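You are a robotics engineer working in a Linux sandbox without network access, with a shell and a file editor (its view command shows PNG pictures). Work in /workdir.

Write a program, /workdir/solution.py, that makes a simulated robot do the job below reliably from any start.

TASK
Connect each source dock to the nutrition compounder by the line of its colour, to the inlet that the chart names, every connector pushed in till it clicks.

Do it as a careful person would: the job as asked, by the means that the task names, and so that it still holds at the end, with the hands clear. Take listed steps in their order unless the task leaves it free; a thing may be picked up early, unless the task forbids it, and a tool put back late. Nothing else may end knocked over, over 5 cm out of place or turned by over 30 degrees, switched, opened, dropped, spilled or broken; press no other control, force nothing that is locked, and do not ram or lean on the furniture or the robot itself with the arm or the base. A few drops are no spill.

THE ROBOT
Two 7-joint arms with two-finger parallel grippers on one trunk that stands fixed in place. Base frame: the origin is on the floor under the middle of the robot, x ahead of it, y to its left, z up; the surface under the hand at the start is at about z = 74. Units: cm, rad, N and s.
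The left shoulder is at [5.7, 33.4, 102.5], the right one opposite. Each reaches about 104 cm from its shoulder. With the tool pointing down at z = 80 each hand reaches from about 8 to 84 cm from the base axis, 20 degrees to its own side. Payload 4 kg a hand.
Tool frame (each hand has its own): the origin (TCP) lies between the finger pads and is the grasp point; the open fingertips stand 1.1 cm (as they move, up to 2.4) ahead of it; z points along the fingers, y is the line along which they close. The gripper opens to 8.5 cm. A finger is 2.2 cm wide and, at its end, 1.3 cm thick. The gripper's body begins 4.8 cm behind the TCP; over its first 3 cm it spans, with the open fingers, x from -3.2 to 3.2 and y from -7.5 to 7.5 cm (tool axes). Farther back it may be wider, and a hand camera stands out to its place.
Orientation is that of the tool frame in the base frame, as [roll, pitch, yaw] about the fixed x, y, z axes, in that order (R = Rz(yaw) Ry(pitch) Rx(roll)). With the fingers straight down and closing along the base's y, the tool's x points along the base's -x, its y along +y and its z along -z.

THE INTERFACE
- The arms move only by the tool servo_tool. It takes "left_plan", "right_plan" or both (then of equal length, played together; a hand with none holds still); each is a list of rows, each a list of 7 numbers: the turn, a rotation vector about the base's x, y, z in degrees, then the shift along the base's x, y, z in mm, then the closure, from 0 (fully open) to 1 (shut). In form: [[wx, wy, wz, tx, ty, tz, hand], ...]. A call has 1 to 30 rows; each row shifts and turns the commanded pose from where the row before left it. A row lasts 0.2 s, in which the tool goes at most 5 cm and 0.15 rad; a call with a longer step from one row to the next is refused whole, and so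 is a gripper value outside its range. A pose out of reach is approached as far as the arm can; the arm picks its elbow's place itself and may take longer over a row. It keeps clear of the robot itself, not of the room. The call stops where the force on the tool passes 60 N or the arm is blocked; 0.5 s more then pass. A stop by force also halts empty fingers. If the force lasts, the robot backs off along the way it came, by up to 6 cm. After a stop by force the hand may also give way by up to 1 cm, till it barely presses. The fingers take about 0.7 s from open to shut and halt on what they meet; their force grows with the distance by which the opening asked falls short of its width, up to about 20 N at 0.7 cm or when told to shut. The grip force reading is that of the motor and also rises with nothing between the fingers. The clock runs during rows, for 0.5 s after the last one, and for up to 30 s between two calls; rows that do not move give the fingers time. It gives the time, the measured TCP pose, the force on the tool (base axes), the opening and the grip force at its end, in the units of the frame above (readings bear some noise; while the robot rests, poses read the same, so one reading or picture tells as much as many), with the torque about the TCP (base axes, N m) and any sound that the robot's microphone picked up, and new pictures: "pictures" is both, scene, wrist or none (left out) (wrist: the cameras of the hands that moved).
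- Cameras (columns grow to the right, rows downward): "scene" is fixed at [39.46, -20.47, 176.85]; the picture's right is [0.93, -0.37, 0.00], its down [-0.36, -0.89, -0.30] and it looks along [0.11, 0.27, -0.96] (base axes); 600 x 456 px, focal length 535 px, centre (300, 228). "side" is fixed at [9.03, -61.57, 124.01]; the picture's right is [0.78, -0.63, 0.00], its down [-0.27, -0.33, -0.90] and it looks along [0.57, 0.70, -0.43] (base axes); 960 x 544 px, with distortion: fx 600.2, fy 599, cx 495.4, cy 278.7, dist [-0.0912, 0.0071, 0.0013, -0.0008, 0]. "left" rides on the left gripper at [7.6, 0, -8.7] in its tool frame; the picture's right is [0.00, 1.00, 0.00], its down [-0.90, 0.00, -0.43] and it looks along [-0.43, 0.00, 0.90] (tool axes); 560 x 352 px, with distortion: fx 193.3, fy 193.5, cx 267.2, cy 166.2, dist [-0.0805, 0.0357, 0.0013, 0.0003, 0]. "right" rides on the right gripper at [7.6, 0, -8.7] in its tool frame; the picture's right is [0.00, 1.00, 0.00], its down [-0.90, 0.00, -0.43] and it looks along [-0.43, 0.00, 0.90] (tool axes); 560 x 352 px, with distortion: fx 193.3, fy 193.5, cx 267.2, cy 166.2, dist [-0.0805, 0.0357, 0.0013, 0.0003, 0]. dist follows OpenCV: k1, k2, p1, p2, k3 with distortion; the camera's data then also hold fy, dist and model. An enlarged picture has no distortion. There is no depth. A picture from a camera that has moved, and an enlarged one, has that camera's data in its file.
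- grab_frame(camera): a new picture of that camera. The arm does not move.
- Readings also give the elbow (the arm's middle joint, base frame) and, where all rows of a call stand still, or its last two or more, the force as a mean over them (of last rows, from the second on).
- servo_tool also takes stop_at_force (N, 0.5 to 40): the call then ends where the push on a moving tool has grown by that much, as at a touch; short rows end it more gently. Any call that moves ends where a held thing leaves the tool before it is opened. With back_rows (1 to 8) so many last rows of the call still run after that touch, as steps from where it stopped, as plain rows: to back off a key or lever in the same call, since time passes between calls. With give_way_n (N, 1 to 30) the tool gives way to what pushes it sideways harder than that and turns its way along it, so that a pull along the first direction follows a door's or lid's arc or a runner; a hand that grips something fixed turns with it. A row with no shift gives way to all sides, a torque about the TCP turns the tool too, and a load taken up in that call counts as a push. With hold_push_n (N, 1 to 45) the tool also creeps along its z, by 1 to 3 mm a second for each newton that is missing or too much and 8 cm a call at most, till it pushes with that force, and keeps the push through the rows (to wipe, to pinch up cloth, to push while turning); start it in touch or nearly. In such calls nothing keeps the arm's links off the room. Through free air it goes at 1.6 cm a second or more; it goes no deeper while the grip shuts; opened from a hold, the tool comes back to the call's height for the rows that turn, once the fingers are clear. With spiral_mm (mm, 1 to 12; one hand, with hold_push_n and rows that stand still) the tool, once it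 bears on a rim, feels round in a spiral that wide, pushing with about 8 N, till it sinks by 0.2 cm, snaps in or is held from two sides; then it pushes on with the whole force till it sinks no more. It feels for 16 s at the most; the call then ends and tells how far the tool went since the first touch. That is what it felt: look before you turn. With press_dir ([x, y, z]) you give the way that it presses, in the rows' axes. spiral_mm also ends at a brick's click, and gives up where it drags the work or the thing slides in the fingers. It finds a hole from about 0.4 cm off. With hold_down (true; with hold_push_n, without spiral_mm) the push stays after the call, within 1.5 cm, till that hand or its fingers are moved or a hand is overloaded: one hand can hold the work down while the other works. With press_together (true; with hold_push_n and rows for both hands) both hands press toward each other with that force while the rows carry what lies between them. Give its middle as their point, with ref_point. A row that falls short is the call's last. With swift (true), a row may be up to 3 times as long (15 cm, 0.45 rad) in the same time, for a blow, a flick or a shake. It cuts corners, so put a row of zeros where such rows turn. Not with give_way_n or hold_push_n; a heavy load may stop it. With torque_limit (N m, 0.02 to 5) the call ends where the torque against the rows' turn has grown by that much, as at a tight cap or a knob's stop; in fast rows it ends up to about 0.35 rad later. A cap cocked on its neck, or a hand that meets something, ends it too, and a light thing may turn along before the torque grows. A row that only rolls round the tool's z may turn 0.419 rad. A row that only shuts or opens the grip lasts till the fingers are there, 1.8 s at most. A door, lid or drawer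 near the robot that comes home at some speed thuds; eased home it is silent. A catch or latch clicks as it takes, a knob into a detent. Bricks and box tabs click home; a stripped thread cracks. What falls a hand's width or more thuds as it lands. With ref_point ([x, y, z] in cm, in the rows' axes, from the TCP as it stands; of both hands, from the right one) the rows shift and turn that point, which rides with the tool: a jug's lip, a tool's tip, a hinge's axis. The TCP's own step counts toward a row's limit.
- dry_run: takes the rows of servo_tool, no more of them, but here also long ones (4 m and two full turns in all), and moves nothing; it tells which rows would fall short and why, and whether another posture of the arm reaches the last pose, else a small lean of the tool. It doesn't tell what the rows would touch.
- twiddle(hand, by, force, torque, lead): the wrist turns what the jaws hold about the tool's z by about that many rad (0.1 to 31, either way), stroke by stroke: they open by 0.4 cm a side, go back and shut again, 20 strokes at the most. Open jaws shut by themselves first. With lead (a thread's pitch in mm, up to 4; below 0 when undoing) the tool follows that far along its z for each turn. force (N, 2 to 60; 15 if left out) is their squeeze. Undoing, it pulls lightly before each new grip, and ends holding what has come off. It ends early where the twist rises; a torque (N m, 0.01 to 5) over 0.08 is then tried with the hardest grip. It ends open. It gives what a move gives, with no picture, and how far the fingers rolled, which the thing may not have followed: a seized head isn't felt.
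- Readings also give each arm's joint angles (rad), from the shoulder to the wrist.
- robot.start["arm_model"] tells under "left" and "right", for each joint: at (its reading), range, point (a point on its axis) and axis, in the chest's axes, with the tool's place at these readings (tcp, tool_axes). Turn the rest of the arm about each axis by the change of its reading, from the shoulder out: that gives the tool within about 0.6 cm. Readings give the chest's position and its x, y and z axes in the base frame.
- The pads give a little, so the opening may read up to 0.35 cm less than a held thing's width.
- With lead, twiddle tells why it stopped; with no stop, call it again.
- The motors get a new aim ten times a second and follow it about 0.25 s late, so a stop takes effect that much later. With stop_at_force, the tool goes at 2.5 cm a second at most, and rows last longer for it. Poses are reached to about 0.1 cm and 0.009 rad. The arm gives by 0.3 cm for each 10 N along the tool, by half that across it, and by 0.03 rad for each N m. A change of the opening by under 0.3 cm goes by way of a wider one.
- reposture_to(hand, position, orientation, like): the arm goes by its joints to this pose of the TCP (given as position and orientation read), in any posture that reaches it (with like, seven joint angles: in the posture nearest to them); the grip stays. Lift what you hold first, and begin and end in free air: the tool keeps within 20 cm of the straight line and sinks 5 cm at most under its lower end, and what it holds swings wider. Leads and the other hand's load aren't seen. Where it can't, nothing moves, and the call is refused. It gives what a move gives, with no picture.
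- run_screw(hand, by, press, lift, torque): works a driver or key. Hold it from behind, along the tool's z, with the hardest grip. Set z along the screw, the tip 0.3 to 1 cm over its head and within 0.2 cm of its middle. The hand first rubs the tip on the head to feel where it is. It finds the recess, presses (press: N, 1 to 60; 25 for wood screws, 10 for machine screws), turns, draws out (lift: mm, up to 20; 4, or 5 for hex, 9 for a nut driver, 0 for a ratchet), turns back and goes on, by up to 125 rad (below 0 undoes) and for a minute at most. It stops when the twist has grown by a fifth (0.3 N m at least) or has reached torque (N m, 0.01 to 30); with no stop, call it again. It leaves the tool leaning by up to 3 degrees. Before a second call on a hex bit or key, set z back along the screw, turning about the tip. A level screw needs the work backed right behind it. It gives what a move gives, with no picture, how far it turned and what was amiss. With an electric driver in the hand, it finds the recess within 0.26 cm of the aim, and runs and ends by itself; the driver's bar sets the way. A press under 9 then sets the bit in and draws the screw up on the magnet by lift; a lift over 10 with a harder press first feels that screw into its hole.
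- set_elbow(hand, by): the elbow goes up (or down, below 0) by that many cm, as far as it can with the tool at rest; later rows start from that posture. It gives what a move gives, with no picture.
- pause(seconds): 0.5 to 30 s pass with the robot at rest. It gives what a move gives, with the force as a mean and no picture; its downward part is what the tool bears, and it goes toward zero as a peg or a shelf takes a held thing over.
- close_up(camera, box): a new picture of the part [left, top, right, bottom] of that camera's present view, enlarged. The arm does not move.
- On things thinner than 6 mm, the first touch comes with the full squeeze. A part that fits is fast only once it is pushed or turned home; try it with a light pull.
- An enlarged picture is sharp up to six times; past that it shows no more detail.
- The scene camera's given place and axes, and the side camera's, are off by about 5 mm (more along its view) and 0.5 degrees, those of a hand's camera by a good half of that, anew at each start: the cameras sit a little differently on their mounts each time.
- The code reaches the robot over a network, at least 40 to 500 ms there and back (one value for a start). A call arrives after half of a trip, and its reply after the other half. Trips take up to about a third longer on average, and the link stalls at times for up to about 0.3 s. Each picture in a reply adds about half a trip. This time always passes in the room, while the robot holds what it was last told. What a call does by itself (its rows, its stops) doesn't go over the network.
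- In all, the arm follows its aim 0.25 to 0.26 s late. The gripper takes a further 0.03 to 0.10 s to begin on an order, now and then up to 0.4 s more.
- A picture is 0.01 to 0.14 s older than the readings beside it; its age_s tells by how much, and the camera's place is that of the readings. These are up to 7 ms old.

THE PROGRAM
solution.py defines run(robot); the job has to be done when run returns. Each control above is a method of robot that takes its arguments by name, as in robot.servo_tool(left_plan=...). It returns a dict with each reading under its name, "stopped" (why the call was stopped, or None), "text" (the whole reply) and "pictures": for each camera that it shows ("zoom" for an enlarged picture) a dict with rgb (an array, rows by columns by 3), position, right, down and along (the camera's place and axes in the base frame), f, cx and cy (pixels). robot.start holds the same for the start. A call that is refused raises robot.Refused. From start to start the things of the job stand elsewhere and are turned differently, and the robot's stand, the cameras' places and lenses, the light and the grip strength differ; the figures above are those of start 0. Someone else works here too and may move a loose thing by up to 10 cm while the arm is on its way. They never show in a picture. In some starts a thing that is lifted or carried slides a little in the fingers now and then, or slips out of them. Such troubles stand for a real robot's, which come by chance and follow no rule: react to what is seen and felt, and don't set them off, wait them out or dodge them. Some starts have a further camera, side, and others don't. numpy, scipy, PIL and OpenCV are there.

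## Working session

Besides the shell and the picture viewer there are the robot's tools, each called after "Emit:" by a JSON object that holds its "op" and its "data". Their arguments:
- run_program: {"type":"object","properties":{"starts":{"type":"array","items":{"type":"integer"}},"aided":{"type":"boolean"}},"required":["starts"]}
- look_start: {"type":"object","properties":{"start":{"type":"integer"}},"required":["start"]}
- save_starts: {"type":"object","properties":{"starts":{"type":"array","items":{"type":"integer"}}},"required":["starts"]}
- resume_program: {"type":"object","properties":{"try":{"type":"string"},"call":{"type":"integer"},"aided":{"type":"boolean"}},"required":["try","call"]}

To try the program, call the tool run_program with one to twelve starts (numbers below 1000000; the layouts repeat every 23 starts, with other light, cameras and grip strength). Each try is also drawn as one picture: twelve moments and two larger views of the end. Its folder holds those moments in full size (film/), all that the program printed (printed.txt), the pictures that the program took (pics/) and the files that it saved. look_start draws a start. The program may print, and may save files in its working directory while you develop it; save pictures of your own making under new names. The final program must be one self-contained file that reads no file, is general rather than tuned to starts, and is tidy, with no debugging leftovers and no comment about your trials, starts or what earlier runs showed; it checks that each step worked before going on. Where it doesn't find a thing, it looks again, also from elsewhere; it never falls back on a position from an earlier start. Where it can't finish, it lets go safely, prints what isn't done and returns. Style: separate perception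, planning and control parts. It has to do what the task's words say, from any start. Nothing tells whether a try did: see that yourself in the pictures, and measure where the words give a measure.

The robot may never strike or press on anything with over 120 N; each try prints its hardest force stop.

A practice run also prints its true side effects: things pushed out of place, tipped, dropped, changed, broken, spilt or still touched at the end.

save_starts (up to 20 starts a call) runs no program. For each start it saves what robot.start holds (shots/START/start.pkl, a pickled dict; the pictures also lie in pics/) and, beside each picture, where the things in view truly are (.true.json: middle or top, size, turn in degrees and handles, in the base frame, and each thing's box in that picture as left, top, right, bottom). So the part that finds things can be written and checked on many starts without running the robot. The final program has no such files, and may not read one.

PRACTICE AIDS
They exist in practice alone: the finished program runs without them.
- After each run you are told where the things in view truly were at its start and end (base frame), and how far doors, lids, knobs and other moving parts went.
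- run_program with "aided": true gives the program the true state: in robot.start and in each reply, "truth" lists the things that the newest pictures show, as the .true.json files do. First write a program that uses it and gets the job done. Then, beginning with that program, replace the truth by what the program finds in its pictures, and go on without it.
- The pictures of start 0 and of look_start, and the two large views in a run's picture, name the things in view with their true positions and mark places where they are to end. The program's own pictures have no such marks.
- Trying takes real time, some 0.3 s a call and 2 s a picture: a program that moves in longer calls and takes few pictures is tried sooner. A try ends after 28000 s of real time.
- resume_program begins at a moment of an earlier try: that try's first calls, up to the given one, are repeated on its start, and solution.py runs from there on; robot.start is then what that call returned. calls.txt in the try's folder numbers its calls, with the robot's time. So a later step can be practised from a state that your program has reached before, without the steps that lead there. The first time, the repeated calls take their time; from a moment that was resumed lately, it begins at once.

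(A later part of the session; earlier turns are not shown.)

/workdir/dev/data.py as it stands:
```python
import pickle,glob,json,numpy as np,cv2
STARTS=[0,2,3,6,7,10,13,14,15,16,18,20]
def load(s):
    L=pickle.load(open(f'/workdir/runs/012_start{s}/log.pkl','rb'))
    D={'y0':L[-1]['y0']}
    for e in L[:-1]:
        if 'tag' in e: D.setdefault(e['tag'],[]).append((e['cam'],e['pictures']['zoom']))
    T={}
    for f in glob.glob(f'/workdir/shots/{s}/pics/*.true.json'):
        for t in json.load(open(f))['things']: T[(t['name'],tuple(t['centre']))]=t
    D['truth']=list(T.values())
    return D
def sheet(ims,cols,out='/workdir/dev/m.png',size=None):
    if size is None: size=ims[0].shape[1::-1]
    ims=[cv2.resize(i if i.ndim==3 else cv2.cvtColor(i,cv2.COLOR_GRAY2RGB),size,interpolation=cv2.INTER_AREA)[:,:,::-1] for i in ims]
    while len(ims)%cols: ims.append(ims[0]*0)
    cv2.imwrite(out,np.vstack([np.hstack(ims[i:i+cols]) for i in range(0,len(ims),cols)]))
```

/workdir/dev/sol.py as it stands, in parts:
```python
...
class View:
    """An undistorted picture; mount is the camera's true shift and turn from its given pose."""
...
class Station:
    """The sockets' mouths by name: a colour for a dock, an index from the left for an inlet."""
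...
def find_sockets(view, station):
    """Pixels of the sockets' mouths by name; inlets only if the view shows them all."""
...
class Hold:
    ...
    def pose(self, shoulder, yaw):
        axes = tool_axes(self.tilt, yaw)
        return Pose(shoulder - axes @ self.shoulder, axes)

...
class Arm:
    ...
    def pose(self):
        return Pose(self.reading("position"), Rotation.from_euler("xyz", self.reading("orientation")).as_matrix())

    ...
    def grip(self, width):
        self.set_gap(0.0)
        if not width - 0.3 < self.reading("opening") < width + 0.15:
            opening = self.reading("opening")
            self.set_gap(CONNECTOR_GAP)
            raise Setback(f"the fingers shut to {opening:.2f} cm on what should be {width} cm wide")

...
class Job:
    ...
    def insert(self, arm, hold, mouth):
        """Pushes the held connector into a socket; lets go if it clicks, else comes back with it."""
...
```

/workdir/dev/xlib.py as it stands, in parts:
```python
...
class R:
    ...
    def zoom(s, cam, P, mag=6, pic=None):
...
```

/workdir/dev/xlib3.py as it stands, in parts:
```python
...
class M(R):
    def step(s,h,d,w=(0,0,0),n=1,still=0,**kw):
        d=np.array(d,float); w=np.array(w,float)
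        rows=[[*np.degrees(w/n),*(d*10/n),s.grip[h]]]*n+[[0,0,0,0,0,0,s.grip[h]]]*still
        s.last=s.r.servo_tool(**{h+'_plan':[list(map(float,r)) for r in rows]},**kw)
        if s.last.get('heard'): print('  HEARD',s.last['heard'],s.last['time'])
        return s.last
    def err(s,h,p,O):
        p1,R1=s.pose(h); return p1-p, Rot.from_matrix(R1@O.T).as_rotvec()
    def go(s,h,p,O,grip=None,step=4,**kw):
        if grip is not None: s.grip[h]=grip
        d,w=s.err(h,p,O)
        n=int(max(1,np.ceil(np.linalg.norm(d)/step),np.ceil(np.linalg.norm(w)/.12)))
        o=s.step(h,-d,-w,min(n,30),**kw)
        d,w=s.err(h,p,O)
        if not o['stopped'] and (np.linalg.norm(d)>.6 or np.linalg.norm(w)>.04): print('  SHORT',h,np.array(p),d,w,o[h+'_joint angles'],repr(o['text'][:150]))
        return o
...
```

Emit:
{"op": "run_program", "data": {"starts": [0,13,16], "aided": true}}

```text
start 0: the program ran to its end; ended at 1039 s after 511 calls; force stops 0; side effects: none; picture: runs/013_start0/film.png
truly, at the start (base frame, cm): yellow line middle [55.5, 9.2, 74.3]; yellow connector middle [68.0, 13.8, 74.7], turned -102.0 degrees; yellow connector middle [65.1, 0.1, 74.7], turned -102.0 degrees; red line middle [48.9, 31.3, 74.3]; red connector middle [56.6, 42.2, 74.7], turned -67.0 degrees; red connector middle [62.1, 29.3, 74.7], turned -67.0 degrees; green line middle [45.0, -25.0, 74.3]; green connector middle [55.0, -16.3, 74.7], turned -81.0 degrees; green connector middle [57.3, -30.1, 74.7], turned -80.0 degrees; blue line middle [46.7, 15.6, 74.4]; blue connector middle [59.7, 18.3, 74.7], turned -110.0 degrees; blue connector middle [54.9, 5.1, 74.8], turned -110.0 degrees; amino acid bottle middle [76.3, 30.5, 87.9], turned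 -90.0 degrees; glucose bottle middle [76.3, 22.0, 87.9], turned -90.0 degrees; saline bottle middle [76.3, -12.0, 87.9], turned -90.0 degrees; sterile water bottle middle [76.3, -20.5, 87.9], turned -90.0 degrees
truly, at the end (base frame, cm): yellow line middle [60.1, 18.9, 76.9]; yellow connector middle [70.1, 30.5, 79.0], turned -90.0 degrees; yellow connector middle [70.1, 7.2, 78.9], turned -90.0 degrees; red line middle [59.7, 12.4, 76.5]; red connector middle [70.1, 22.0, 79.0], turned -90.0 degrees; red connector middle [70.1, 2.8, 79.0], turned -90.0 degrees; green line middle [60.7, -0.3, 76.3]; green connector middle [70.1, 11.6, 79.0], turned -90.0 degrees; green connector middle [70.1, -12.0, 79.0], turned -90.0 degrees; blue line middle [59.7, -10.8, 76.5]; blue connector middle [70.1, -1.6, 79.0], turned -90.0 degrees; blue connector middle [70.1, -20.5, 79.0], turned -90.0 degrees
Looking again, as the green connector has to be gripped anew.
Looking again, as the green connector has to be gripped anew.
All eight connectors have clicked in.

start 13: the program ran to its end; ended at 747 s after 385 calls; force stops 0; side effects: none; picture: runs/013_start13/film.png
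truly, at the start (base frame, cm): yellow line middle [49.3, 2.1, 74.4]; yellow connector middle [57.7, 12.6, 74.8], turned -69.0 degrees; yellow connector middle [62.3, -0.8, 74.7], turned -71.0 degrees; red line middle [42.5, 22.3, 74.4]; red connector middle [53.5, 31.6, 74.7], turned -76.0 degrees; red connector middle [53.8, 15.6, 74.8], turned -87.0 degrees; green line middle [64.1, -27.8, 74.3]; green connector middle [70.5, -16.2, 74.7], turned -60.0 degrees; green connector middle [77.4, -28.3, 74.7], turned -60.0 degrees; blue line middle [54.3, 16.1, 74.3]; blue connector middle [67.5, 17.8, 74.7], turned -114.0 degrees; blue connector middle [61.6, 5.0, 74.7], turned -115.0 degrees; amino acid bottle middle [76.3, 30.5, 87.9], turned -90.0 degrees; saline bottle middle [76.2, -12.0, 87.9], turned -90.0 degrees; glucose bottle middle [76.3, 22.0, 87.9], turned -90.0 degrees; sterile water bottle middle [76.2, -20.5, 87.9], turned -90.0 degrees
truly, at the end (base frame, cm): yellow line middle [60.0, 18.7, 77.2]; yellow connector middle [70.1, 30.5, 79.0], turned -89.0 degrees; yellow connector middle [70.1, 7.2, 78.9], turned -90.0 degrees; red line middle [59.6, 12.3, 76.7]; red connector middle [70.1, 22.0, 79.0], turned -90.0 degrees; red connector middle [70.1, 2.8, 78.9], turned -90.0 degrees; green line middle [60.3, -0.1, 76.6]; green connector middle [70.1, 11.6, 79.0], turned -90.0 degrees; green connector middle [70.1, -12.0, 79.0], turned -90.0 degrees; blue line middle [59.6, -11.0, 76.5]; blue connector middle [70.1, -1.6, 79.0], turned -90.0 degrees; blue connector middle [70.1, -20.5, 78.9], turned -89.0 degrees
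All eight connectors have clicked in.

start 16: the program ran to its end; ended at 181 s after 96 calls; force stops 0; side effects: none; picture: runs/013_start16/film.png
truly, at the start (base frame, cm): yellow line middle [55.9, -0.8, 74.3]; yellow connector middle [68.5, 3.6, 74.7], turned -102.0 degrees; yellow connector middle [65.5, -10.0, 74.7], turned -102.0 degrees; red line middle [55.6, 18.5, 74.3]; red connector middle [61.7, 28.0, 74.7], turned -53.0 degrees; red connector middle [70.0, 16.7, 74.7], turned -53.0 degrees; green line middle [64.9, -30.4, 74.3]; green connector middle [69.6, -18.0, 74.7], turned -53.0 degrees; green connector middle [78.1, -29.1, 74.7], turned -53.0 degrees; blue line middle [54.5, 19.8, 74.5]; blue connector middle [67.9, 24.9, 74.7], turned -110.0 degrees; blue connector middle [63.2, 11.7, 74.7], turned -110.0 degrees; amino acid bottle middle [76.3, 30.5, 87.9], turned -90.0 degrees; glucose bottle middle [76.3, 22.0, 87.9], turned -90.0 degrees; sterile water bottle middle [76.2, -20.5, 87.9], turned -90.0 degrees; saline bottle middle [76.2, -12.0, 87.9], turned -90.0 degrees
truly, at the end (base frame, cm): yellow line middle [55.9, -0.8, 74.3]; yellow connector middle [68.5, 3.6, 74.7], turned -102.0 degrees; yellow connector middle [65.5, -10.0, 74.7], turned -102.0 degrees; red line middle [55.6, 18.5, 74.3]; red connector middle [61.7, 28.0, 74.7], turned -53.0 degrees; red connector middle [70.0, 16.7, 74.7], turned -53.0 degrees; green line middle [64.9, -30.4, 74.3]; green connector middle [69.6, -18.0, 74.7], turned -53.0 degrees; green connector middle [78.1, -29.1, 74.7], turned -53.0 degrees; blue line middle [54.5, 19.8, 74.5]; blue connector middle [67.9, 24.9, 74.7], turned -110.0 degrees; blue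 connector middle [63.2, 11.7, 74.7], turned -110.0 degrees
Not done: no line is connected, as the sockets could not be measured or the chart not be read.
```

View /workdir/runs/013_start0/film.png

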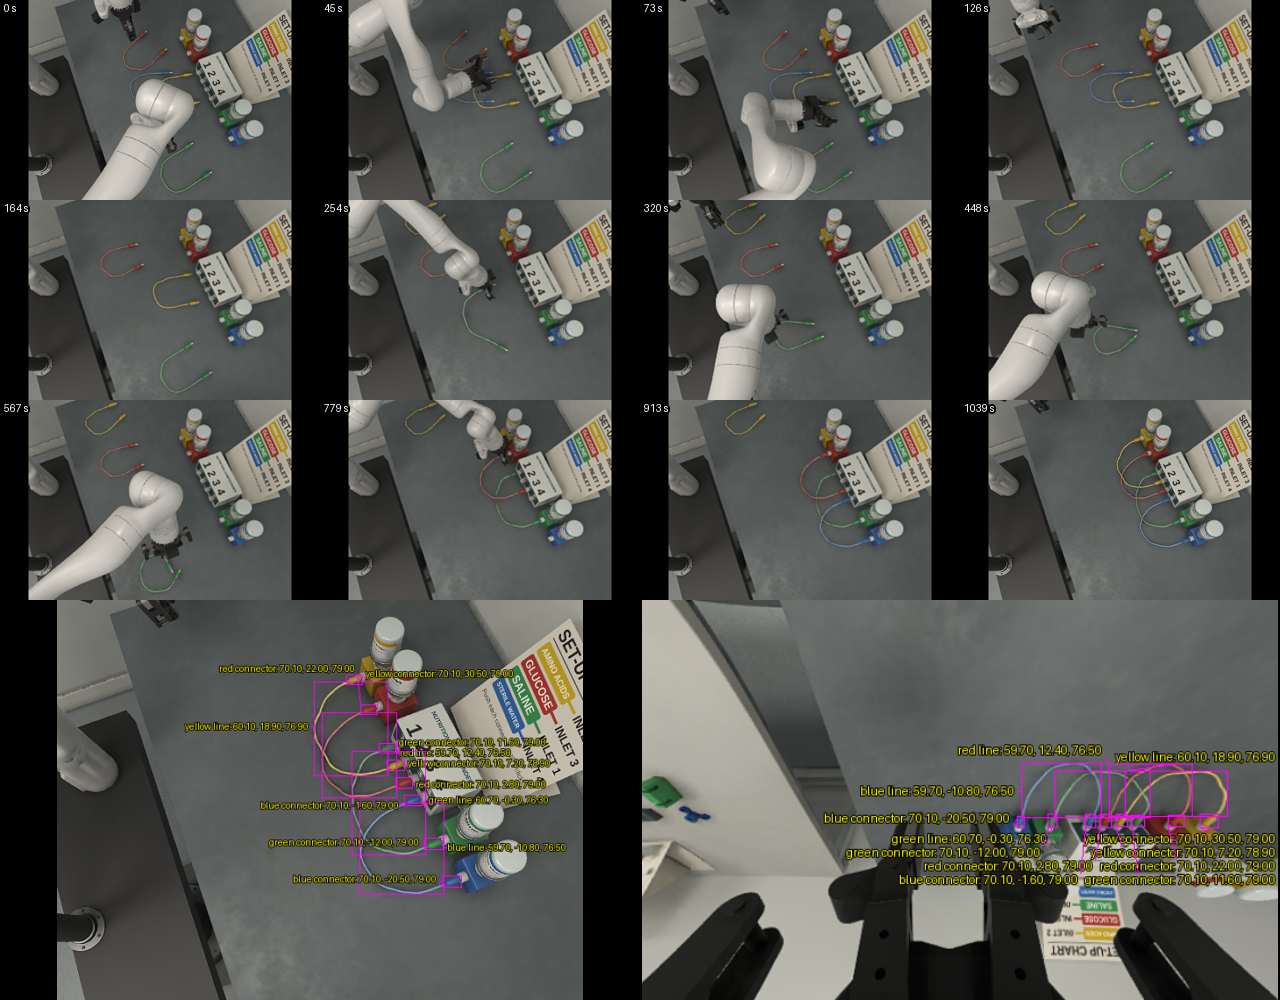

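```bash
cd /workdir; for s in 0 13 16; do echo == $s; grep -v '  #' runs/013_start$s/dbg.txt | cut -c1-190; done
```

```text
== 0
   9.3 DOCKS (array([70.73,  4.67, 77.76]), 1.3724461214937789)
  83.4 STATION 6.4s ({'red': array([71.  , 22.08, 79.07]), 'yellow': array([70.98, 30.57, 79.1 ]), 'green': array([ 70.88, -11.95,  79.05]), 'blue': array([ 70.88, -20.45,  79.05]), 0: array
  83.4 CHART {'red': 2, 'yellow': 1, 'green': 0, 'blue': 3}
  83.4 CHART {'red': 2, 'yellow': 1, 'green': 0, 'blue': 3}
  83.4 LINES 2.7s r[(-9, 24, 20), (-15, 37, 20)] y*[(-3, 9, -10), (-6, -5, -10)] g[(-14, -35, 10), (-16, -22, 10)] b[(-17, 0, -20), (-12, 13, -20)]
  83.4 STEP 0.4s ('Shift', 'red', 'left') (array([-27.71,  23.67,   2.35]), array([-39.  ,  28.  ,   2.75]), False)
 131.0 LINES 2.6s r[(-23, 21, 10), (-21, 33, -10)] y*[(-3, 9, -10), (-6, -5, -10)] g[(-16, -21, 10), (-14, -35, 10)] b[(-17, 0, -20), (-12, 13, -20)]
 131.0 STEP 0.4s ('Shift', 'blue', 'right') (array([-30.16,  12.7 ,   2.35]), array([-39.  , -51.  ,   2.75]), False)
 180.8 LINES 2.7s r[(-23, 21, 10), (-21, 33, -10)] y[(-3, 9, -10), (-6, -5, -10)] g[(-17, -21, 10), (-14, -35, 10)] b[(-25, -60, 10), (-22, -52, -30)]
 180.8 STEP 0.8s ('Shift', 'yellow', 'left') (array([-21.3 ,   5.76,   2.35]), array([-39.  ,  51.  ,   2.75]), False)
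 224.2 LINES 2.6s r[(-23, 21, 10), (-21, 33, -10)] y[(-23, 59, 0), (-21, 50, 30)] g[(-17, -21, 10), (-14, -35, 10)] b[(-25, -60, 10), (-22, -52, -30)]
 224.2 STEP 0.3s ('Plug', 'green', 'left') (array([-15.22, -20.97,   0.75]), 0, False)
 240.7 LYING green met 0.91 moved [-0.21 -0.05  0.  ] pitch 0.0 ERR [-0.14  0.04  0.1 ] yaw 0.4 pitch 0.0 true 0
 254.2 HELD green met 0.54 moved [-0.03 -0.    0.05] pitch -2.4 ERR [-0.21 -0.03  0.12] yaw 0.0 pitch -2.4 true 0
 284.8 PUSH False left to go [-0.43  0.05 -0.07]
 289.6 HELD green met 0.51 moved [-1.26  0.   -0.08] pitch 6.6 ERR [-0.63  0.09  0.53] yaw 2.9 pitch 6.6 true 1
 297.5 SETBACK the green connector has to be gripped anew
 308.2 LINES 2.6s r[(-22, 33, -10), (-23, 21, 10)] y[(-23, 59, 0), (-21, 50, 30)] g[(-19, -17, 0), (-20, -9, -30)] b[(-25, -59, 10), (-22, -52, -30)]
 308.2 STEP 0.6s ('Shift', 'green', 'right') (array([-36.1 , -11.3 ,   2.35]), array([-39.  , -28.  ,   2.75]), False)
 350.3 LINES 2.8s r[(-23, 21, 10), (-21, 33, -10)] y[(-23, 59, 0), (-21, 50, 30)] g[(-22, -23, -20), (-23, -31, 30)] b[(-25, -59, 10), (-22, -52, -30)]
 350.3 STEP 0.3s ('Plug', 'green', 'left') (array([-20.9 , -23.51,   0.75]), 0, False)
 366.8 LYING green met 0.91 moved [-0.32 -0.06  0.  ] pitch 0.0 ERR [-0.06  0.1   0.  ] yaw -0.2 pitch 0.0 true 0
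 378.4 HELD green met 0.62 moved [-0.04  0.    0.01] pitch -2.6 ERR [-0.15 -0.03  0.07] yaw -0.2 pitch -2.6 true 0
 407.3 PUSH False left to go [-0.42  0.06 -0.06]
 412.5 HELD green met 0.62 moved [-0.82  0.01 -0.15] pitch 10.2 ERR [-0.24  0.11  0.48] yaw 1.5 pitch 10.2 true -2
 420.7 SETBACK the green connector has to be gripped anew
 431.7 LINES 2.9s r[(-23, 21, 10), (-22, 33, 0)] y[(-23, 59, 0), (-21, 50, 30)] g[(-22, -16, 20), (-20, -12, -30)] b[(-25, -60, 10), (-22, -53, -30)]
 431.7 STEP 0.6s ('Shift', 'green', 'right') (array([-36.61,  -9.16,   2.35]), array([-39.  , -28.  ,   2.75]), False)
 476.8 LINES 2.7s r[(-22, 21, 10), (-21, 33, -10)] y[(-23, 59, 0), (-21, 50, 30)] g[(-25, -22, -30), (-24, -28, 60)] b[(-25, -59, 10), (-22, -52, -30)]
 476.8 STEP 0.5s ('Shift', 'green', 'right') (array([-39.09, -28.74,   2.35]), array([-39.  , -28.  ,   2.75]), False)
 515.4 LINES 2.6s r[(-23, 21, 10), (-21, 33, -10)] y[(-23, 59, 0), (-21, 50, 30)] g[(-26, -27, 80), (-25, -23, -50)] b[(-25, -60, 10), (-21, -53, -30)]
 515.4 STEP 0.7s ('Shift', 'green', 'right') (array([-38.69, -31.53,   2.35]), array([-39.  , -28.  ,   2.75]), False)
 550.8 LINES 2.8s r[(-23, 21, 10), (-21, 33, -10)] y[(-23, 59, 0), (-21, 50, 30)] g[(-25, -31, 40), (-27, -26, -90)] b[(-25, -59, 10), (-22, -52, -30)]
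 550.8 STEP 0.3s ('Plug', 'green', 'right') (array([-26.79, -27.67,   0.75]), 0, False)
 569.2 LYING green met 0.90 moved [-0.15  0.23  0.  ] pitch 0.0 ERR [ 0.03  0.04 -0.1 ] yaw -4.5 pitch 0.0 true -10
 582.1 HELD green met 0.58 moved [-0.07  0.   -0.13] pitch -9.1 ERR [-0.16  0.04 -0.03] yaw -4.2 pitch -9.1 true -9
 603.9 PUSH True left to go [0.04 0.05 0.01]
 617.9 LINES 2.6s r[(-23, 21, 10), (-21, 33, -10)] y[(-23, 59, 0), (-21, 50, 30)] g[(-22, -20, -70)] b[(-25, -59, 10), (-22, -52, -30)]
 617.9 STEP 0.3s ('Plug', 'green', 'right') (array([-21.13, -21.71,   0.75]), 'green', False)
 630.6 LYING green met 0.90 moved [-0.05  0.32  0.  ] pitch 0.0 ERR [-0.09  0.07 -0.1 ] yaw 1.4 pitch 0.0 true -8
 644.6 HELD green met 0.63 moved [-0.04  0.   -0.04] pitch -4.7 ERR [-0.08  0.01 -0.02] yaw 0.8 pitch -4.7 true -3
 664.7 PUSH True left to go [-0.12  0.04 -0.  ]
 674.1 LINES 3.0s r[(-23, 21, 10), (-21, 33, -10)] y[(-23, 59, 0), (-21, 50, 30)] g[] b[(-25, -59, 10), (-22, -52, -30)]
 674.1 STEP 0.3s ('Plug', 'red', 'right') (array([-21.37,  21.59,   0.75]), 2, False)
 690.3 LYING red met 0.91 moved [-0.32 -0.18  0.  ] pitch 0.0 ERR [-0.24  0.05  0.  ] yaw -0.2 pitch 0.0 true 0
 701.6 HELD red met 0.63 moved [-0.1   0.   -0.04] pitch -4.0 ERR [-0.32 -0.04  0.08] yaw -0.1 pitch -4.0 true -1
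 723.7 PUSH True left to go [0.19 0.04 0.01]
 737.9 LINES 2.8s r[(-20, 20, 70)] y[(-23, 59, 0), (-21, 50, 30)] g*[] b[(-25, -59, 10), (-22, -52, -30)]
 737.9 STEP 0.1s ('Plug', 'red', 'left') (array([-19.99,  21.74,   0.75]), 'red', False)
 749.8 LYING red met 0.91 moved [-0.22 -0.46  0.  ] pitch 0.0 ERR [ 0.01 -0.16  0.  ] yaw -0.2 pitch 0.0 true 0
 761.3 HELD red met 0.65 moved [-0.05  0.   -0.01] pitch -2.5 ERR [-0.12  0.03  0.14] yaw -0.3 pitch -2.5 true 0
 783.2 PUSH True left to go [ 0.04  0.09 -0.04]
 791.6 LINES 2.6s r[] y[(-23, 59, 0), (-21, 50, 30)] g*[] b[(-25, -59, 10), (-22, -52, -30)]
 791.6 STEP 0.3s ('Plug', 'blue', 'right') (array([-20.42, -53.14,   0.75]), 3, False)
 804.0 LYING blue met 0.91 moved [-0.31  0.08  0.  ] pitch 0.0 ERR [-0.17  0.18  0.  ] yaw -0.5 pitch 0.0 true 0
 817.1 HELD blue met 0.57 moved [-0.05  0.   -0.11] pitch -2.8 ERR [-0.13  0.03  0.08] yaw -0.1 pitch -2.8 true 0
 839.0 PUSH True left to go [0.06 0.03 0.04]
 851.4 LINES 2.3s r[] y[(-23, 59, 0), (-21, 50, 30)] g*[] b[(-23, -28, -70)]
 851.4 STEP 0.1s ('Plug', 'blue', 'right') (array([-22.56, -29.57,   0.75]), 'blue', False)
 863.5 LYING blue met 0.91 moved [-0.22  0.13  0.  ] pitch 0.0 ERR [-0.01  0.13  0.  ] yaw -1.0 pitch 0.0 true 0
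 875.4 HELD blue met 0.64 moved [-0.03  0.   -0.04] pitch -2.2 ERR [-0.26  0.03  0.08] yaw 0.6 pitch -2.2 true 0
 897.2 PUSH True left to go [ 0.04 -0.   -0.01]
 906.5 LINES 2.2s r[] y[(-23, 59, 0), (-21, 50, 30)] g*[] b[]
 906.5 STEP 0.2s ('Plug', 'yellow', 'left') (array([-19.99,  50.81,   0.75]), 1, False)
 916.0 LYING yellow met 0.91 moved [-0.31 -0.28  0.  ] pitch 0.0 ERR [-0.09  0.01  0.  ] yaw 0.6 pitch 0.0 true 0
 931.3 HELD yellow met 0.62 moved [-0.04  0.    0.07] pitch -1.0 ERR [-0.22 -0.03  0.11] yaw -0.2 pitch -1.0 true 1
 951.4 PUSH True left to go [ 0.07  0.03 -0.04]
 961.0 LINES 2.1s r*[] y[(-24, 26, 90), (-1, 7, 20)] g*[] b[]
 961.0 STEP 0.1s ('Plug', 'yellow', 'left') (array([-23.57,  27.68,   0.75]), 'yellow', False)
 972.6 LYING yellow met 0.91 moved [ 0.02 -0.3   0.  ] pitch 0.0 ERR [ 0.03 -0.29  0.  ] yaw 0.6 pitch 0.0 true 0
 986.2 HELD yellow met 0.66 moved [ 0.01 -0.    0.05] pitch -1.9 ERR [-0.19  0.06  0.15] yaw -0.2 pitch -1.9 true 0
1005.0 PUSH True left to go [ 0.15  0.05 -0.03]
1025.1 GAP red red -0.06
1025.1 GAP 1 yellow -0.02
1025.1 GAP yellow yellow -0.08
1025.1 GAP 0 green 0.04
1039.0 GAP 2 red -0.02
1039.0 GAP green green -0.04
1039.0 GAP 3 blue 0.04
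1039.0 GAP blue blue -0.02
== 13
   9.1 DOCKS (array([70.78,  4.72, 77.14]), 0.9368644560762492)
  81.4 STATION 6.0s ({'red': array([70.88, 22.03, 79.03]), 'yellow': array([70.83, 30.51, 79.07]), 'green': array([ 70.94, -12.08,  78.94]), 'blue': array([ 70.94, -20.62,  78.93]), 0: array
  81.4 CHART {'red': 2, 'yellow': 1, 'green': 0, 'blue': 3}
  81.4 CHART {'red': 2, 'yellow': 1, 'green': 0, 'blue': 3}
  81.4 LINES 2.8s r[(-17, 11, 0), (-17, 27, 20)] y[(-9, -6, 20), (-13, 8, 20)] g[(6, -33, 30), (-1, -22, 30)] b*[(-4, 13, -20), (-10, 0, -20)]
  81.4 STEP 0.7s ('Shift', 'green', 'right') (array([-11.39, -36.64,   2.35]), array([-39.  , -28.  ,   2.75]), False)
 126.2 LINES 2.7s r[(-17, 11, 0), (-17, 27, 20)] y[(-9, -6, 20), (-13, 8, 20)] g[(-22, -23, -20), (-23, -33, 10)] b*[(-4, 13, -20), (-10, 0, -20)]
 126.2 STEP 0.5s ('Shift', 'red', 'left') (array([-34.63,  18.59,   2.35]), array([-39.  ,  28.  ,   2.75]), False)
 164.9 LINES 2.7s r[(-22, 23, 10), (-23, 35, 0)] y[(-9, -6, 20), (-13, 8, 20)] g[(-23, -23, -20), (-23, -33, 10)] b*[(-4, 13, -20), (-10, 0, -20)]
 164.9 STEP 0.9s ('Shift', 'yellow', 'left') (array([-27.62,  -3.95,   2.35]), array([-39.  ,  51.  ,   2.75]), False)
 214.0 LINES 2.9s r[(-22, 23, 10), (-23, 35, 0)] y[(-21, 50, 30), (-24, 60, 10)] g[(-22, -23, -20), (-23, -33, 10)] b[(-4, 13, -20), (-10, 0, -20)]
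 214.0 STEP 0.5s ('Shift', 'blue', 'right') (array([-22.1 ,  14.29,   2.35]), array([-39.  , -51.  ,   2.75]), False)
 262.9 LINES 2.5s r[(-21, 23, 20), (-23, 35, 0)] y[(-24, 60, 0), (-21, 50, 30)] g[(-23, -23, -20), (-23, -33, 10)] b[(-22, -51, -30), (-24, -61, -10)]
 262.9 STEP 0.2s ('Plug', 'green', 'left') (array([-21.35, -23.77,   0.75]), 0, False)
 278.1 LYING green met 0.92 moved [-0.25  0.18  0.  ] pitch 0.0 ERR [-0.26  0.03 -0.06] yaw -0.2 pitch 0.0 true 0
 290.2 HELD green met 0.51 moved [-0.02 -0.    0.05] pitch 0.2 ERR [-0.25  0.02  0.03] yaw 0.1 pitch 0.2 true 0
 312.1 PUSH True left to go [ 0.09 -0.01 -0.06]
 323.7 LINES 2.5s r[(-22, 23, 10), (-23, 35, 0)] y[(-21, 50, 30), (-24, 60, 10)] g[(-23, -17, -90)] b[(-24, -61, 0), (-22, -51, -30)]
 323.7 STEP 0.3s ('Plug', 'green', 'right') (array([-22.71, -18.44,   0.75]), 'green', False)
 336.4 LYING green met 0.91 moved [0.06 0.45 0.  ] pitch 0.0 ERR [ 0.08  0.1  -0.06] yaw -0.8 pitch 0.0 true 0
 347.9 HELD green met 0.58 moved [-0.02 -0.   -0.04] pitch -0.4 ERR [-0.12 -0.01  0.03] yaw 1.0 pitch -0.4 true 0
 369.8 PUSH True left to go [-0.04 -0.05 -0.04]
 379.9 LINES 2.6s r[(-22, 23, 20), (-23, 35, 0)] y[(-24, 60, 10), (-21, 50, 30)] g[] b[(-21, -52, -30), (-25, -61, 0)]
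 379.9 STEP 0.3s ('Plug', 'red', 'right') (array([-20.3 ,  23.24,   0.75]), 2, False)
 395.2 LYING red met 0.91 moved [-0.64 -0.    0.  ] pitch 0.0 ERR [-0.14 -0.1  -0.06] yaw -0.4 pitch 0.0 true 0
 408.7 HELD red met 0.63 moved [-0.04 -0.    0.01] pitch -3.6 ERR [-0.28 -0.01  0.19] yaw 0.3 pitch -3.6 true -1
 428.9 PUSH True left to go [ 0.14 -0.02 -0.08]
 441.8 LINES 2.9s r[(-23, 22, 80)] y[(-21, 50, 30), (-24, 60, 10)] g*[] b[(-24, -61, -10), (-22, -51, -30)]
 441.8 STEP 0.1s ('Plug', 'red', 'left') (array([-22.52,  23.13,   0.75]), 'red', False)
 454.2 LYING red met 0.90 moved [-0.14 -0.34  0.  ] pitch 0.0 ERR [-0.04 -0.04 -0.06] yaw -0.4 pitch 0.0 true 0
 467.4 HELD red met 0.60 moved [ 0.03  0.   -0.13] pitch 3.8 ERR [-0.09 -0.06 -0.17] yaw -0.9 pitch 3.8 true 0
 492.4 PUSH True left to go [-0.11  0.07  0.02]
 501.7 LINES 2.8s r[] y[(-24, 60, 10), (-21, 50, 30)] g*[] b[(-21, -52, -30), (-24, -61, -10)]
 501.7 STEP 0.3s ('Plug', 'yellow', 'left') (array([-20.08,  50.92,   0.75]), 1, False)
 511.0 LYING yellow met 0.91 moved [-0.11 -0.05  0.  ] pitch 0.0 ERR [-0.18  0.02 -0.06] yaw 0.0 pitch 0.0 true 0
 525.0 HELD yellow met 0.59 moved [-0.08 -0.   -0.04] pitch 2.7 ERR [-0.21  0.02  0.02] yaw 0.1 pitch 2.7 true 0
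 547.0 PUSH True left to go [ 0.02  0.01 -0.02]
 556.4 LINES 2.7s r*[] y[(-23, 25, 80), (-1, 7, 20)] g*[] b[(-24, -61, -10), (-21, -52, -30)]
 556.4 STEP 0.1s ('Plug', 'yellow', 'left') (array([-22.9 ,  26.75,   0.75]), 'yellow', False)
 568.1 LYING yellow met 0.90 moved [-0.15 -0.36  0.  ] pitch 0.0 ERR [-0.09 -0.12 -0.06] yaw 1.0 pitch 0.0 true 0
 579.6 HELD yellow met 0.64 moved [-0.18 -0.    0.02] pitch 2.2 ERR [-0.32 -0.07  0.05] yaw -0.9 pitch 2.2 true 0
 599.5 PUSH True left to go [ 0.05  0.02 -0.01]
 607.4 LINES 2.5s r*[] y[(-1, 7, 10)] g*[] b[(-22, -51, -30), (-24, -61, -10)]
 607.4 STEP 0.4s ('Plug', 'blue', 'right') (array([-20.5 , -52.07,   0.75]), 3, False)
 618.4 LYING blue met 0.90 moved [-0.17  0.17  0.  ] pitch 0.0 ERR [-0.15  0.02 -0.06] yaw -0.3 pitch 0.0 true 0
 632.6 HELD blue met 0.67 moved [-0.06 -0.   -0.01] pitch -0.9 ERR [-0.12 -0.04  0.05] yaw 0.2 pitch -0.9 true 1
 655.5 PUSH True left to go [-0.04 -0.03 -0.03]
 667.3 LINES 2.8s r*[] y[] g*[] b[(-24, -28, -80)]
 667.3 STEP 0.1s ('Plug', 'blue', 'right') (array([-24.16, -29.14,   0.75]), 'blue', False)
 679.6 LYING blue met 0.90 moved [0.13 0.45 0.  ] pitch 0.0 ERR [ 0.04  0.19 -0.06] yaw -0.5 pitch 0.0 true 0
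 692.2 HELD blue met 0.60 moved [-0.05 -0.   -0.02] pitch -2.5 ERR [-0.31 -0.03  0.16] yaw 0.0 pitch -2.5 true 0
 713.0 PUSH True left to go [ 0.14 -0.12 -0.08]
 733.6 GAP red red -0.06
 733.6 GAP 1 yellow 0.04
 733.6 GAP yellow yellow -0.12
 733.6 GAP 0 green 0.14
 746.6 GAP 2 red -0.06
 746.6 GAP green green 0.04
 746.6 GAP 3 blue -0.02
 746.6 GAP blue blue 0.04
== 16
   8.1 DOCKS (array([69.98,  4.03, 77.74]), 1.7385751747395348)
  72.1 STATION 7.8s None
 125.6 STATION 7.7s None
 180.5 STATION 9.1s None
 180.5 SETBACK the sockets could not be measured or the chart not be read
```

```bash
cd /workdir; awk '$1>=240 && $1<=290' runs/013_start0/dbg.txt | cut -c1-170; awk '$1>=582 && $1<=607' runs/013_start0/dbg.txt | cut -c1-170; cat > dev/dd.py <<'E'
import pickle,numpy as np,cv2,sys,glob
from sol import *
from data import sheet
np.set_printoptions(precision=2,suppress=True,linewidth=170)
def data(run): return pickle.load(open(f'/workdir/runs/{run}/data.pkl','rb'))
def kind(run,k): return [d for d in data(run) if d['kind']==k]
E
cd dev; python - <<'E'
from dd import *
d=kind('013_start16','cal')[0]
rough=Station(d['rough']); print(d['rough'])
V=[View(*v) for v in d['views']]
print([''.join(str(k)[0] for k in find_sockets(v,rough)) for v in V])
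sheet([v.picture['rgb'] for v in V[:9]],3,size=(480,300))
E
```

```text
 240.7   #95 servo l 6 [50.2, -16.86, 87.26] F [-1.1, 1.0, 0.6] o 2.76 q [ 0.7   1.01 -0.7   1.04  0.94  1.27  1.56]  
 240.7   #96 zoom {'camera': 'left', 'box': [125, 56, 405, 232]}
 240.7 LYING green met 0.91 moved [-0.21 -0.05  0.  ] pitch 0.0 ERR [-0.14  0.04  0.1 ] yaw 0.4 pitch 0.0 true 0
 243.6   #97 servo l 3 [53.51, -16.46, 78.09] F [0.8, -0.2, -0.8] o 2.76 q [ 0.68  1.15 -0.64  1.03  0.99  1.13  1.56]  
 244.7   #98 servo l 1 [53.62, -16.52, 78.35] F [-0.2, 0.8, -0.3] o 2.76 q [ 0.67  1.14 -0.64  1.03  0.99  1.13  1.56]  
 245.7   #99 servo l 1 [53.59, -16.46, 78.18] F [-0.7, 0.2, -0.4] o 2.76 q [ 0.68  1.15 -0.64  1.03  0.99  1.13  1.56]  
 247.5   #100 servo l 1 [53.56, -16.45, 76.6] F [-0.4, -0.2, 0.7] o 2.73 q [ 0.68  1.16 -0.63  1.04  1.    1.1   1.54] stopped in row 1 (left hand): the force on the tool
 248.9   #101 servo l 1 [53.57, -16.42, 76.65] F [0.2, 1.2, 1.8] o 1.49 q [ 0.68  1.16 -0.63  1.04  1.    1.1   1.54]  
 250.8   #102 servo l 5 [50.75, -17.0, 85.16] F [-0.2, 0.2, 0.5] o 1.49 q [ 0.7   1.03 -0.67  1.04  0.93  1.23  1.56]  
 254.2   #103 servo l 13 [55.71, 9.47, 83.35] F [-0.5, -0.4, -0.7] o 1.49 q [ 0.08  0.78 -0.71  1.74  1.05  0.76  1.78]  
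 254.2   #104 zoom {'camera': 'left', 'box': [219, 173, 312, 231]}
 254.2 HELD green met 0.54 moved [-0.03 -0.    0.05] pitch -2.4 ERR [-0.21 -0.03  0.12] yaw 0.0 pitch -2.4 true 0
 257.1   #105 servo l 7 [66.81, 11.64, 80.75] F [-0.3, -0.1, -1.5] o 1.49 q [ 0.03  0.96 -0.7   1.46  1.08  0.79  1.99]  
 258.6   #106 servo l 3 [67.07, 11.69, 80.69] F [0.1, 0.0, 0.4] o 1.49 q [ 0.03  0.96 -0.7   1.45  1.08  0.79  2.  ]  
 260.0   #107 servo l 3 [67.33, 11.71, 80.71] F [-0.2, -0.1, -0.6] o 1.49 q [ 0.03  0.97 -0.7   1.44  1.07  0.8   2.  ]  
 261.5   #108 servo l 3 [67.52, 11.61, 80.75] F [-1.3, 0.4, 0.8] o 1.49 q [ 0.03  0.97 -0.7   1.43  1.07  0.8   2.01]  
 262.9   #109 servo l 3 [67.63, 11.63, 80.75] F [-2.5, -0.7, 0.3] o 1.49 q [ 0.03  0.97 -0.7   1.42  1.07  0.81  2.02]  
 264.5   #110 servo l 3 [67.73, 11.6, 80.74] F [-3.1, -0.5, 1.0] o 1.49 q [ 0.03  0.97 -0.7   1.42  1.08  0.81  2.  ]  
 266.0   #111 servo l 3 [67.96, 11.62, 80.75] F [-3.4, -1.3, 0.6] o 1.49 q [ 0.03  0.98 -0.7   1.42  1.07  0.81  2.01]  
 267.5   #112 servo l 3 [68.01, 11.61, 80.74] F [-5.2, -1.3, 0.2] o 1.49 q [ 0.03  0.98 -0.7   1.41  1.07  0.81  2.02]  
 268.9   #113 servo l 3 [68.1, 11.63, 80.69] F [-6.4, -0.9, 1.7] o 1.49 q [ 0.02  0.98 -0.71  1.4   1.06  0.81  2.04]  
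 270.4   #114 servo l 3 [68.17, 11.64, 80.65] F [-9.6, 0.2, 1.6] o 1.49 q [ 0.03  0.99 -0.71  1.4   1.06  0.82  2.04]  
 271.8   #115 servo l 3 [68.28, 11.61, 80.69] F [-10.3, 0.9, 0.0] o 1.49 q [ 0.03  0.98 -0.7   1.4   1.07  0.81  2.03]  
 273.3   #116 servo l 3 [68.37, 11.6, 80.72] F [-12.0, -1.3, -0.1] o 1.49 q [ 0.03  0.99 -0.7   1.39  1.06  0.82  2.03]  
 274.7   #117 servo l 3 [68.46, 11.63, 80.73] F [-12.1, -1.0, 1.5] o 1.49 q [ 0.03  0.99 -0.7   1.39  1.06  0.82  2.04]  
 276.1   #118 servo l 3 [68.58, 11.65, 80.77] F [-12.4, -0.4, -0.1] o 1.49 q [ 0.02  0.99 -0.71  1.39  1.06  0.82  2.05]  
 277.6   #119 servo l 3 [68.66, 11.62, 80.68] F [-14.1, 0.0, 0.5] o 1.49 q [ 0.03  0.99 -0.71  1.38  1.06  0.82  2.05]  
 279.0   #120 servo l 3 [68.69, 11.61, 80.65] F [-17.0, -0.6, 0.2] o 1.49 q [ 0.03  0.99 -0.7   1.38  1.06  0.82  2.04]  
 280.4   #121 servo l 3 [68.89, 11.6, 80.72] F [-17.5, -0.9, -1.3] o 1.49 q [ 0.04  0.99 -0.7   1.38  1.06  0.82  2.05]  
 281.9   #122 servo l 3 [68.94, 11.61, 80.7] F [-18.2, -0.7, 1.1] o 1.49 q [ 0.03  1.   -0.7   1.37  1.06  0.82  2.05]  
 283.3   #123 servo l 3 [69.12, 11.62, 80.8] F [-18.9, -0.2, 0.4] o 1.44 q [ 0.03  1.   -0.71  1.36  1.06  0.82  2.06]  
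 284.8   #124 servo l 3 [69.13, 11.61, 80.8] F [-23.5, 0.1, 3.4] o 1.44 q [ 0.03  1.   -0.71  1.36  1.05  0.83  2.06]  
 284.8 PUSH False left to go [-0.43  0.05 -0.07]
 285.8   #125 servo l 1 [69.1, 11.62, 80.8] F [-10.8, -2.3, -0.8] o 1.44 q [ 0.03  0.99 -0.7   1.38  1.06  0.81  2.04]  
 287.4   #126 servo l 4 [66.62, 11.96, 83.66] F [-0.8, -0.1, 0.4] o 1.39 q [ 0.02  0.9  -0.7   1.48  1.06  0.8   1.98]  
 289.6   #127 servo l 7 [55.73, 9.38, 83.35] F [0.0, 0.4, -0.7] o 1.39 q [ 0.08  0.79 -0.72  1.73  1.05  0.78  1.78]  
 289.6   #128 zoom {'camera': 'left', 'box': [219, 173, 312, 231]}
 289.6 HELD green met 0.51 moved [-1.26  0.   -0.08] pitch 6.6 ERR [-0.63  0.09  0.53] yaw 2.9 pitch 6.6 true 1
 582.1   #255 servo r 15 [55.79, 9.34, 83.46] F [0.7, 0.2, -0.1] o 1.46 q [ 0.66  0.89 -0.31  1.28  0.64  0.88  1.92]  
 582.1   #256 zoom {'camera': 'right', 'box': [219, 174, 313, 233]}
 582.1 HELD green met 0.58 moved [-0.07  0.   -0.13] pitch -9.1 ERR [-0.16  0.04 -0.03] yaw -4.2 pitch -9.1 true -9
 585.4   #257 servo r 7 [66.6, 11.76, 80.55] F [0.1, -1.5, -0.3] o 1.46 q [ 0.68  1.08 -0.23  0.98  0.73  0.85  1.96]  
 586.8   #258 servo r 3 [66.89, 11.54, 80.6] F [0.0, 0.8, -0.3] o 1.46 q [ 0.67  1.08 -0.23  0.99  0.73  0.84  1.96]  
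 588.3   #259 servo r 3 [67.15, 11.68, 80.59] F [0.2, -0.7, -0.8] o 1.46 q [ 0.67  1.09 -0.24  0.98  0.73  0.84  1.97]  
 589.7   #260 servo r 3 [67.37, 11.68, 80.67] F [0.0, 0.5, -0.1] o 1.46 q [ 0.67  1.09 -0.24  0.96  0.73  0.86  1.99]  
 591.2   #261 servo r 3 [67.5, 11.63, 80.6] F [1.0, -0.3, -0.8] o 1.46 q [ 0.66  1.09 -0.24  0.96  0.72  0.85  1.98]  
 592.6   #262 servo r 3 [67.58, 11.65, 80.56] F [-2.8, -0.6, 1.0] o 1.46 q [ 0.67  1.1  -0.23  0.96  0.73  0.85  1.98]  
 594.1   #263 servo r 3 [67.67, 11.65, 80.59] F [-4.7, -1.5, 0.3] o 1.46 q [ 0.67  1.1  -0.24  0.95  0.73  0.87  1.99]  
 595.5   #264 servo r 3 [67.86, 11.65, 80.6] F [-3.9, -1.0, 0.3] o 1.46 q [ 0.66  1.1  -0.24  0.94  0.72  0.86  1.99]  
 596.9   #265 servo r 3 [67.92, 11.66, 80.61] F [-5.7, -1.4, -0.4] o 1.46 q [ 0.66  1.1  -0.24  0.94  0.72  0.86  2.  ]  
 598.4   #266 servo r 3 [67.98, 11.62, 80.6] F [-8.2, -2.1, 1.2] o 1.46 q [ 0.66  1.1  -0.24  0.94  0.72  0.87  2.  ]  
 599.8   #267 servo r 3 [68.01, 11.62, 80.6] F [-8.9, -1.2, 1.0] o 1.46 q [ 0.66  1.1  -0.24  0.94  0.72  0.86  2.  ]  
 601.3   #268 servo r 3 [68.11, 11.64, 80.6] F [-10.3, -3.0, 0.5] o 1.46 q [ 0.66  1.11 -0.25  0.93  0.72  0.87  2.  ]  
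 602.7   #269 servo r 3 [68.42, 11.62, 80.6] F [-7.0, -0.2, -1.4] o 1.46 q [ 0.65  1.11 -0.25  0.92  0.72  0.87  2.01]  snap
 603.9   #270 servo r 2 [68.49, 11.61, 80.61] F [-9.2, -1.0, -2.0] o 1.46 q [ 0.65  1.11 -0.25  0.92  0.72  0.87  2.01]  
 603.9 PUSH True left to go [0.04 0.05 0.01]
 605.0   #271 servo r 1 [68.48, 11.6, 80.59] F [-0.3, 2.1, -3.6] o 1.46 q [ 0.65  1.11 -0.24  0.93  0.72  0.86  2.  ]  
 606.6   #272 servo r 1 [68.49, 11.6, 80.61] F [0.0, -0.7, 0.5] o 2.71 q [ 0.65  1.11 -0.24  0.93  0.72  0.86  2.  ]  
{'red': array([69.56, 21.64, 78.6 ]), 'yellow': array([69.06, 30.07, 78.51]), 'green': array([ 70.72, -13.27,  76.42]), 'blue': array([ 70.59, -22.31,  77.42])}
['0123', 'g', '', '0123', '0123', 'gb0123', 'gb', 'gb', 'gb', 'gb0123']
```

View /workdir/dev/m.png

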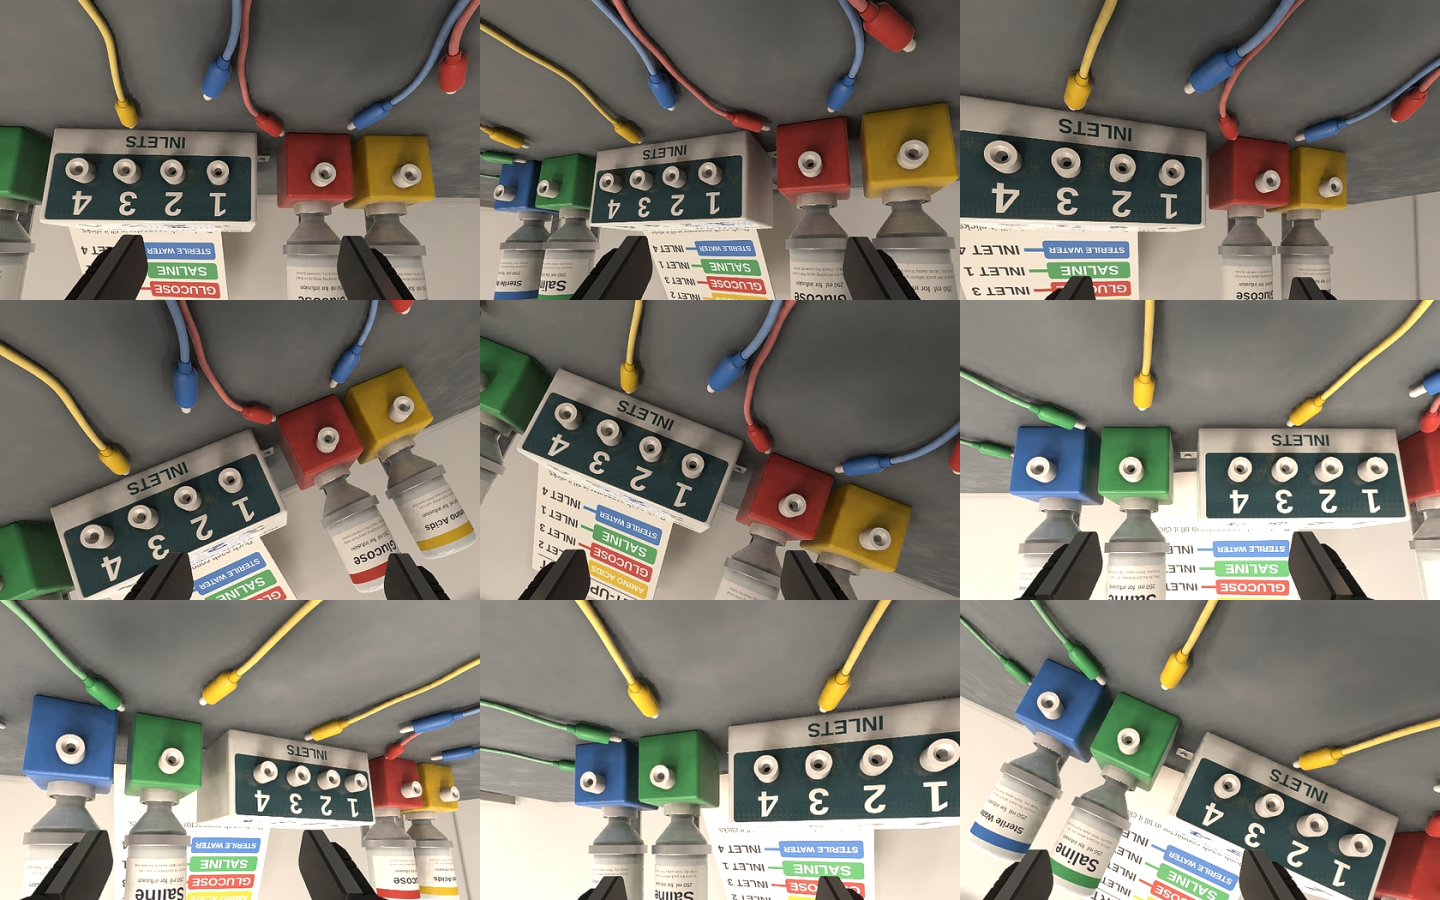

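```bash
cd /workdir; cat > solution.py <<'E'
import sys; sys.path.insert(0,'/workdir/dev')
from xlib3 import *
def run(robot):
    r=M(robot); h='left'; r.grip[h]=1
    f=open('dbg.txt','w')
    def T(tag):
        t=min(r.T('green',False),key=lambda t:abs(t['centre'][1]-11.6)); p,_=r.pose(h)
        print(tag,p,'F',r.last['left_ft_force'],'o',r.last['left_opening'],r.last['left_grasp_force'],'c',t['centre'],t['yaw'],t['tilt'],'rel %.2f'%(t['centre'][0]-p[0]),r.last.get('heard') or '',file=f)
    p0,O=r.pose(h); p0[1:]=[11.62,80.72]
    def push(dx,n=1,still=2):
        e,w=r.err(h,p0,O); F=np.array(r.last['left_ft_force']); d=-(e-F/30); d[0]=dx
        r.step(h,d,-w*.7,n=n,still=still)
    T('start')
    for i in range(5): push(.18); T('slow')
    for i in range(3): r.step(h,[0,0,0],still=10); T('wait')
    push(-.45); r.grip[h]=.68; r.step(h,[0,0,0]); T('open')
    p,_=r.pose(h)
    for back in (1.6,2.0,2.3,2.6,2.9):
        r.go(h,p+[-back,0,-.6],O,grip=.68); r.go(h,p+[-back,0,-.6],O); r.grip[h]=1; r.step(h,[0,0,0]); T('shut %.1f'%back)
        if back<2.9: r.grip[h]=.68; r.step(h,[0,0,0])
    p0[2]-=.6
    for i in range(16):
        push(.18); T('back')
        if r.last['left_ft_force'][0]<-22: break
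    r.zoom('side',[68,11.6,79],6)
E
```

```text
(no output)
```

Emit:
{"op": "resume_program", "data": {"try": "runs/013_start0", "call": 112, "aided": true}}

```text
start 0: the program crashed; ended at 331 s after 64 calls; force stops 0; side effects: feed green a is still touched; feed green line is still touched; picture: runs/014_start0/film.png
truly, at the start (base frame, cm): yellow line middle [55.5, 9.2, 74.3]; yellow connector middle [68.0, 13.8, 74.7], turned -102.0 degrees; yellow connector middle [65.1, 0.1, 74.7], turned -102.0 degrees; red line middle [48.9, 31.3, 74.3]; red connector middle [56.6, 42.2, 74.7], turned -67.0 degrees; red connector middle [62.1, 29.3, 74.7], turned -67.0 degrees; green line middle [45.0, -25.0, 74.3]; green connector middle [55.0, -16.3, 74.7], turned -81.0 degrees; green connector middle [57.3, -30.1, 74.7], turned -80.0 degrees; blue line middle [46.7, 15.6, 74.4]; blue connector middle [59.7, 18.3, 74.7], turned -110.0 degrees; blue connector middle [54.9, 5.1, 74.8], turned -110.0 degrees; amino acid bottle middle [76.3, 30.5, 87.9], turned -90.0 degrees; glucose bottle middle [76.3, 22.0, 87.9], turned -90.0 degrees; saline bottle middle [76.3, -12.0, 87.9], turned -90.0 degrees; sterile water bottle middle [76.3, -20.5, 87.9], turned -90.0 degrees
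truly, at the end (base frame, cm): yellow line middle [38.1, 57.2, 74.3]; yellow connector middle [48.1, 64.6, 74.8], turned -87.0 degrees; yellow connector middle [50.1, 54.9, 74.8], turned -66.0 degrees; red line middle [37.9, 32.7, 74.3]; red connector middle [49.7, 38.0, 74.8], turned -101.0 degrees; red connector middle [48.4, 25.5, 74.8], turned -89.0 degrees; green line middle [54.4, 4.2, 75.4]; green connector middle [70.1, 11.6, 78.8], turned -90.0 degrees; green connector middle [52.4, -13.8, 74.8], turned -167.0 degrees; blue line middle [37.4, -48.0, 74.3]; blue connector middle [49.6, -47.3, 74.8], turned -121.0 degrees; blue connector middle [46.4, -56.1, 74.8], turned -96.0 degrees; glucose bottle middle [76.3, 22.0, 87.9], turned -90.0 degrees; amino acid bottle middle [76.3, 30.5, 87.9], turned -90.0 degrees; saline bottle middle [76.3, -12.0, 87.9], turned -90.0 degrees; set-up chart middle [96.0, 2.5, 88.1], turned -97.0 degrees
  HEARD snap 322.4
Traceback (most recent call last):
  File "solution.py", line 25, in run
    r.zoom('side',[68,11.6,79],6)
    ~~~~~~^^^^^^^^^^^^^^^^^^^^^^^
  File "/workdir/dev/xlib.py", line 38, in zoom
    else: pic=s.r.start['pictures'][cam]
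              ~~~~~~~~~~~~~~~~~~~~~^^^^^
KeyError: 'side'
```

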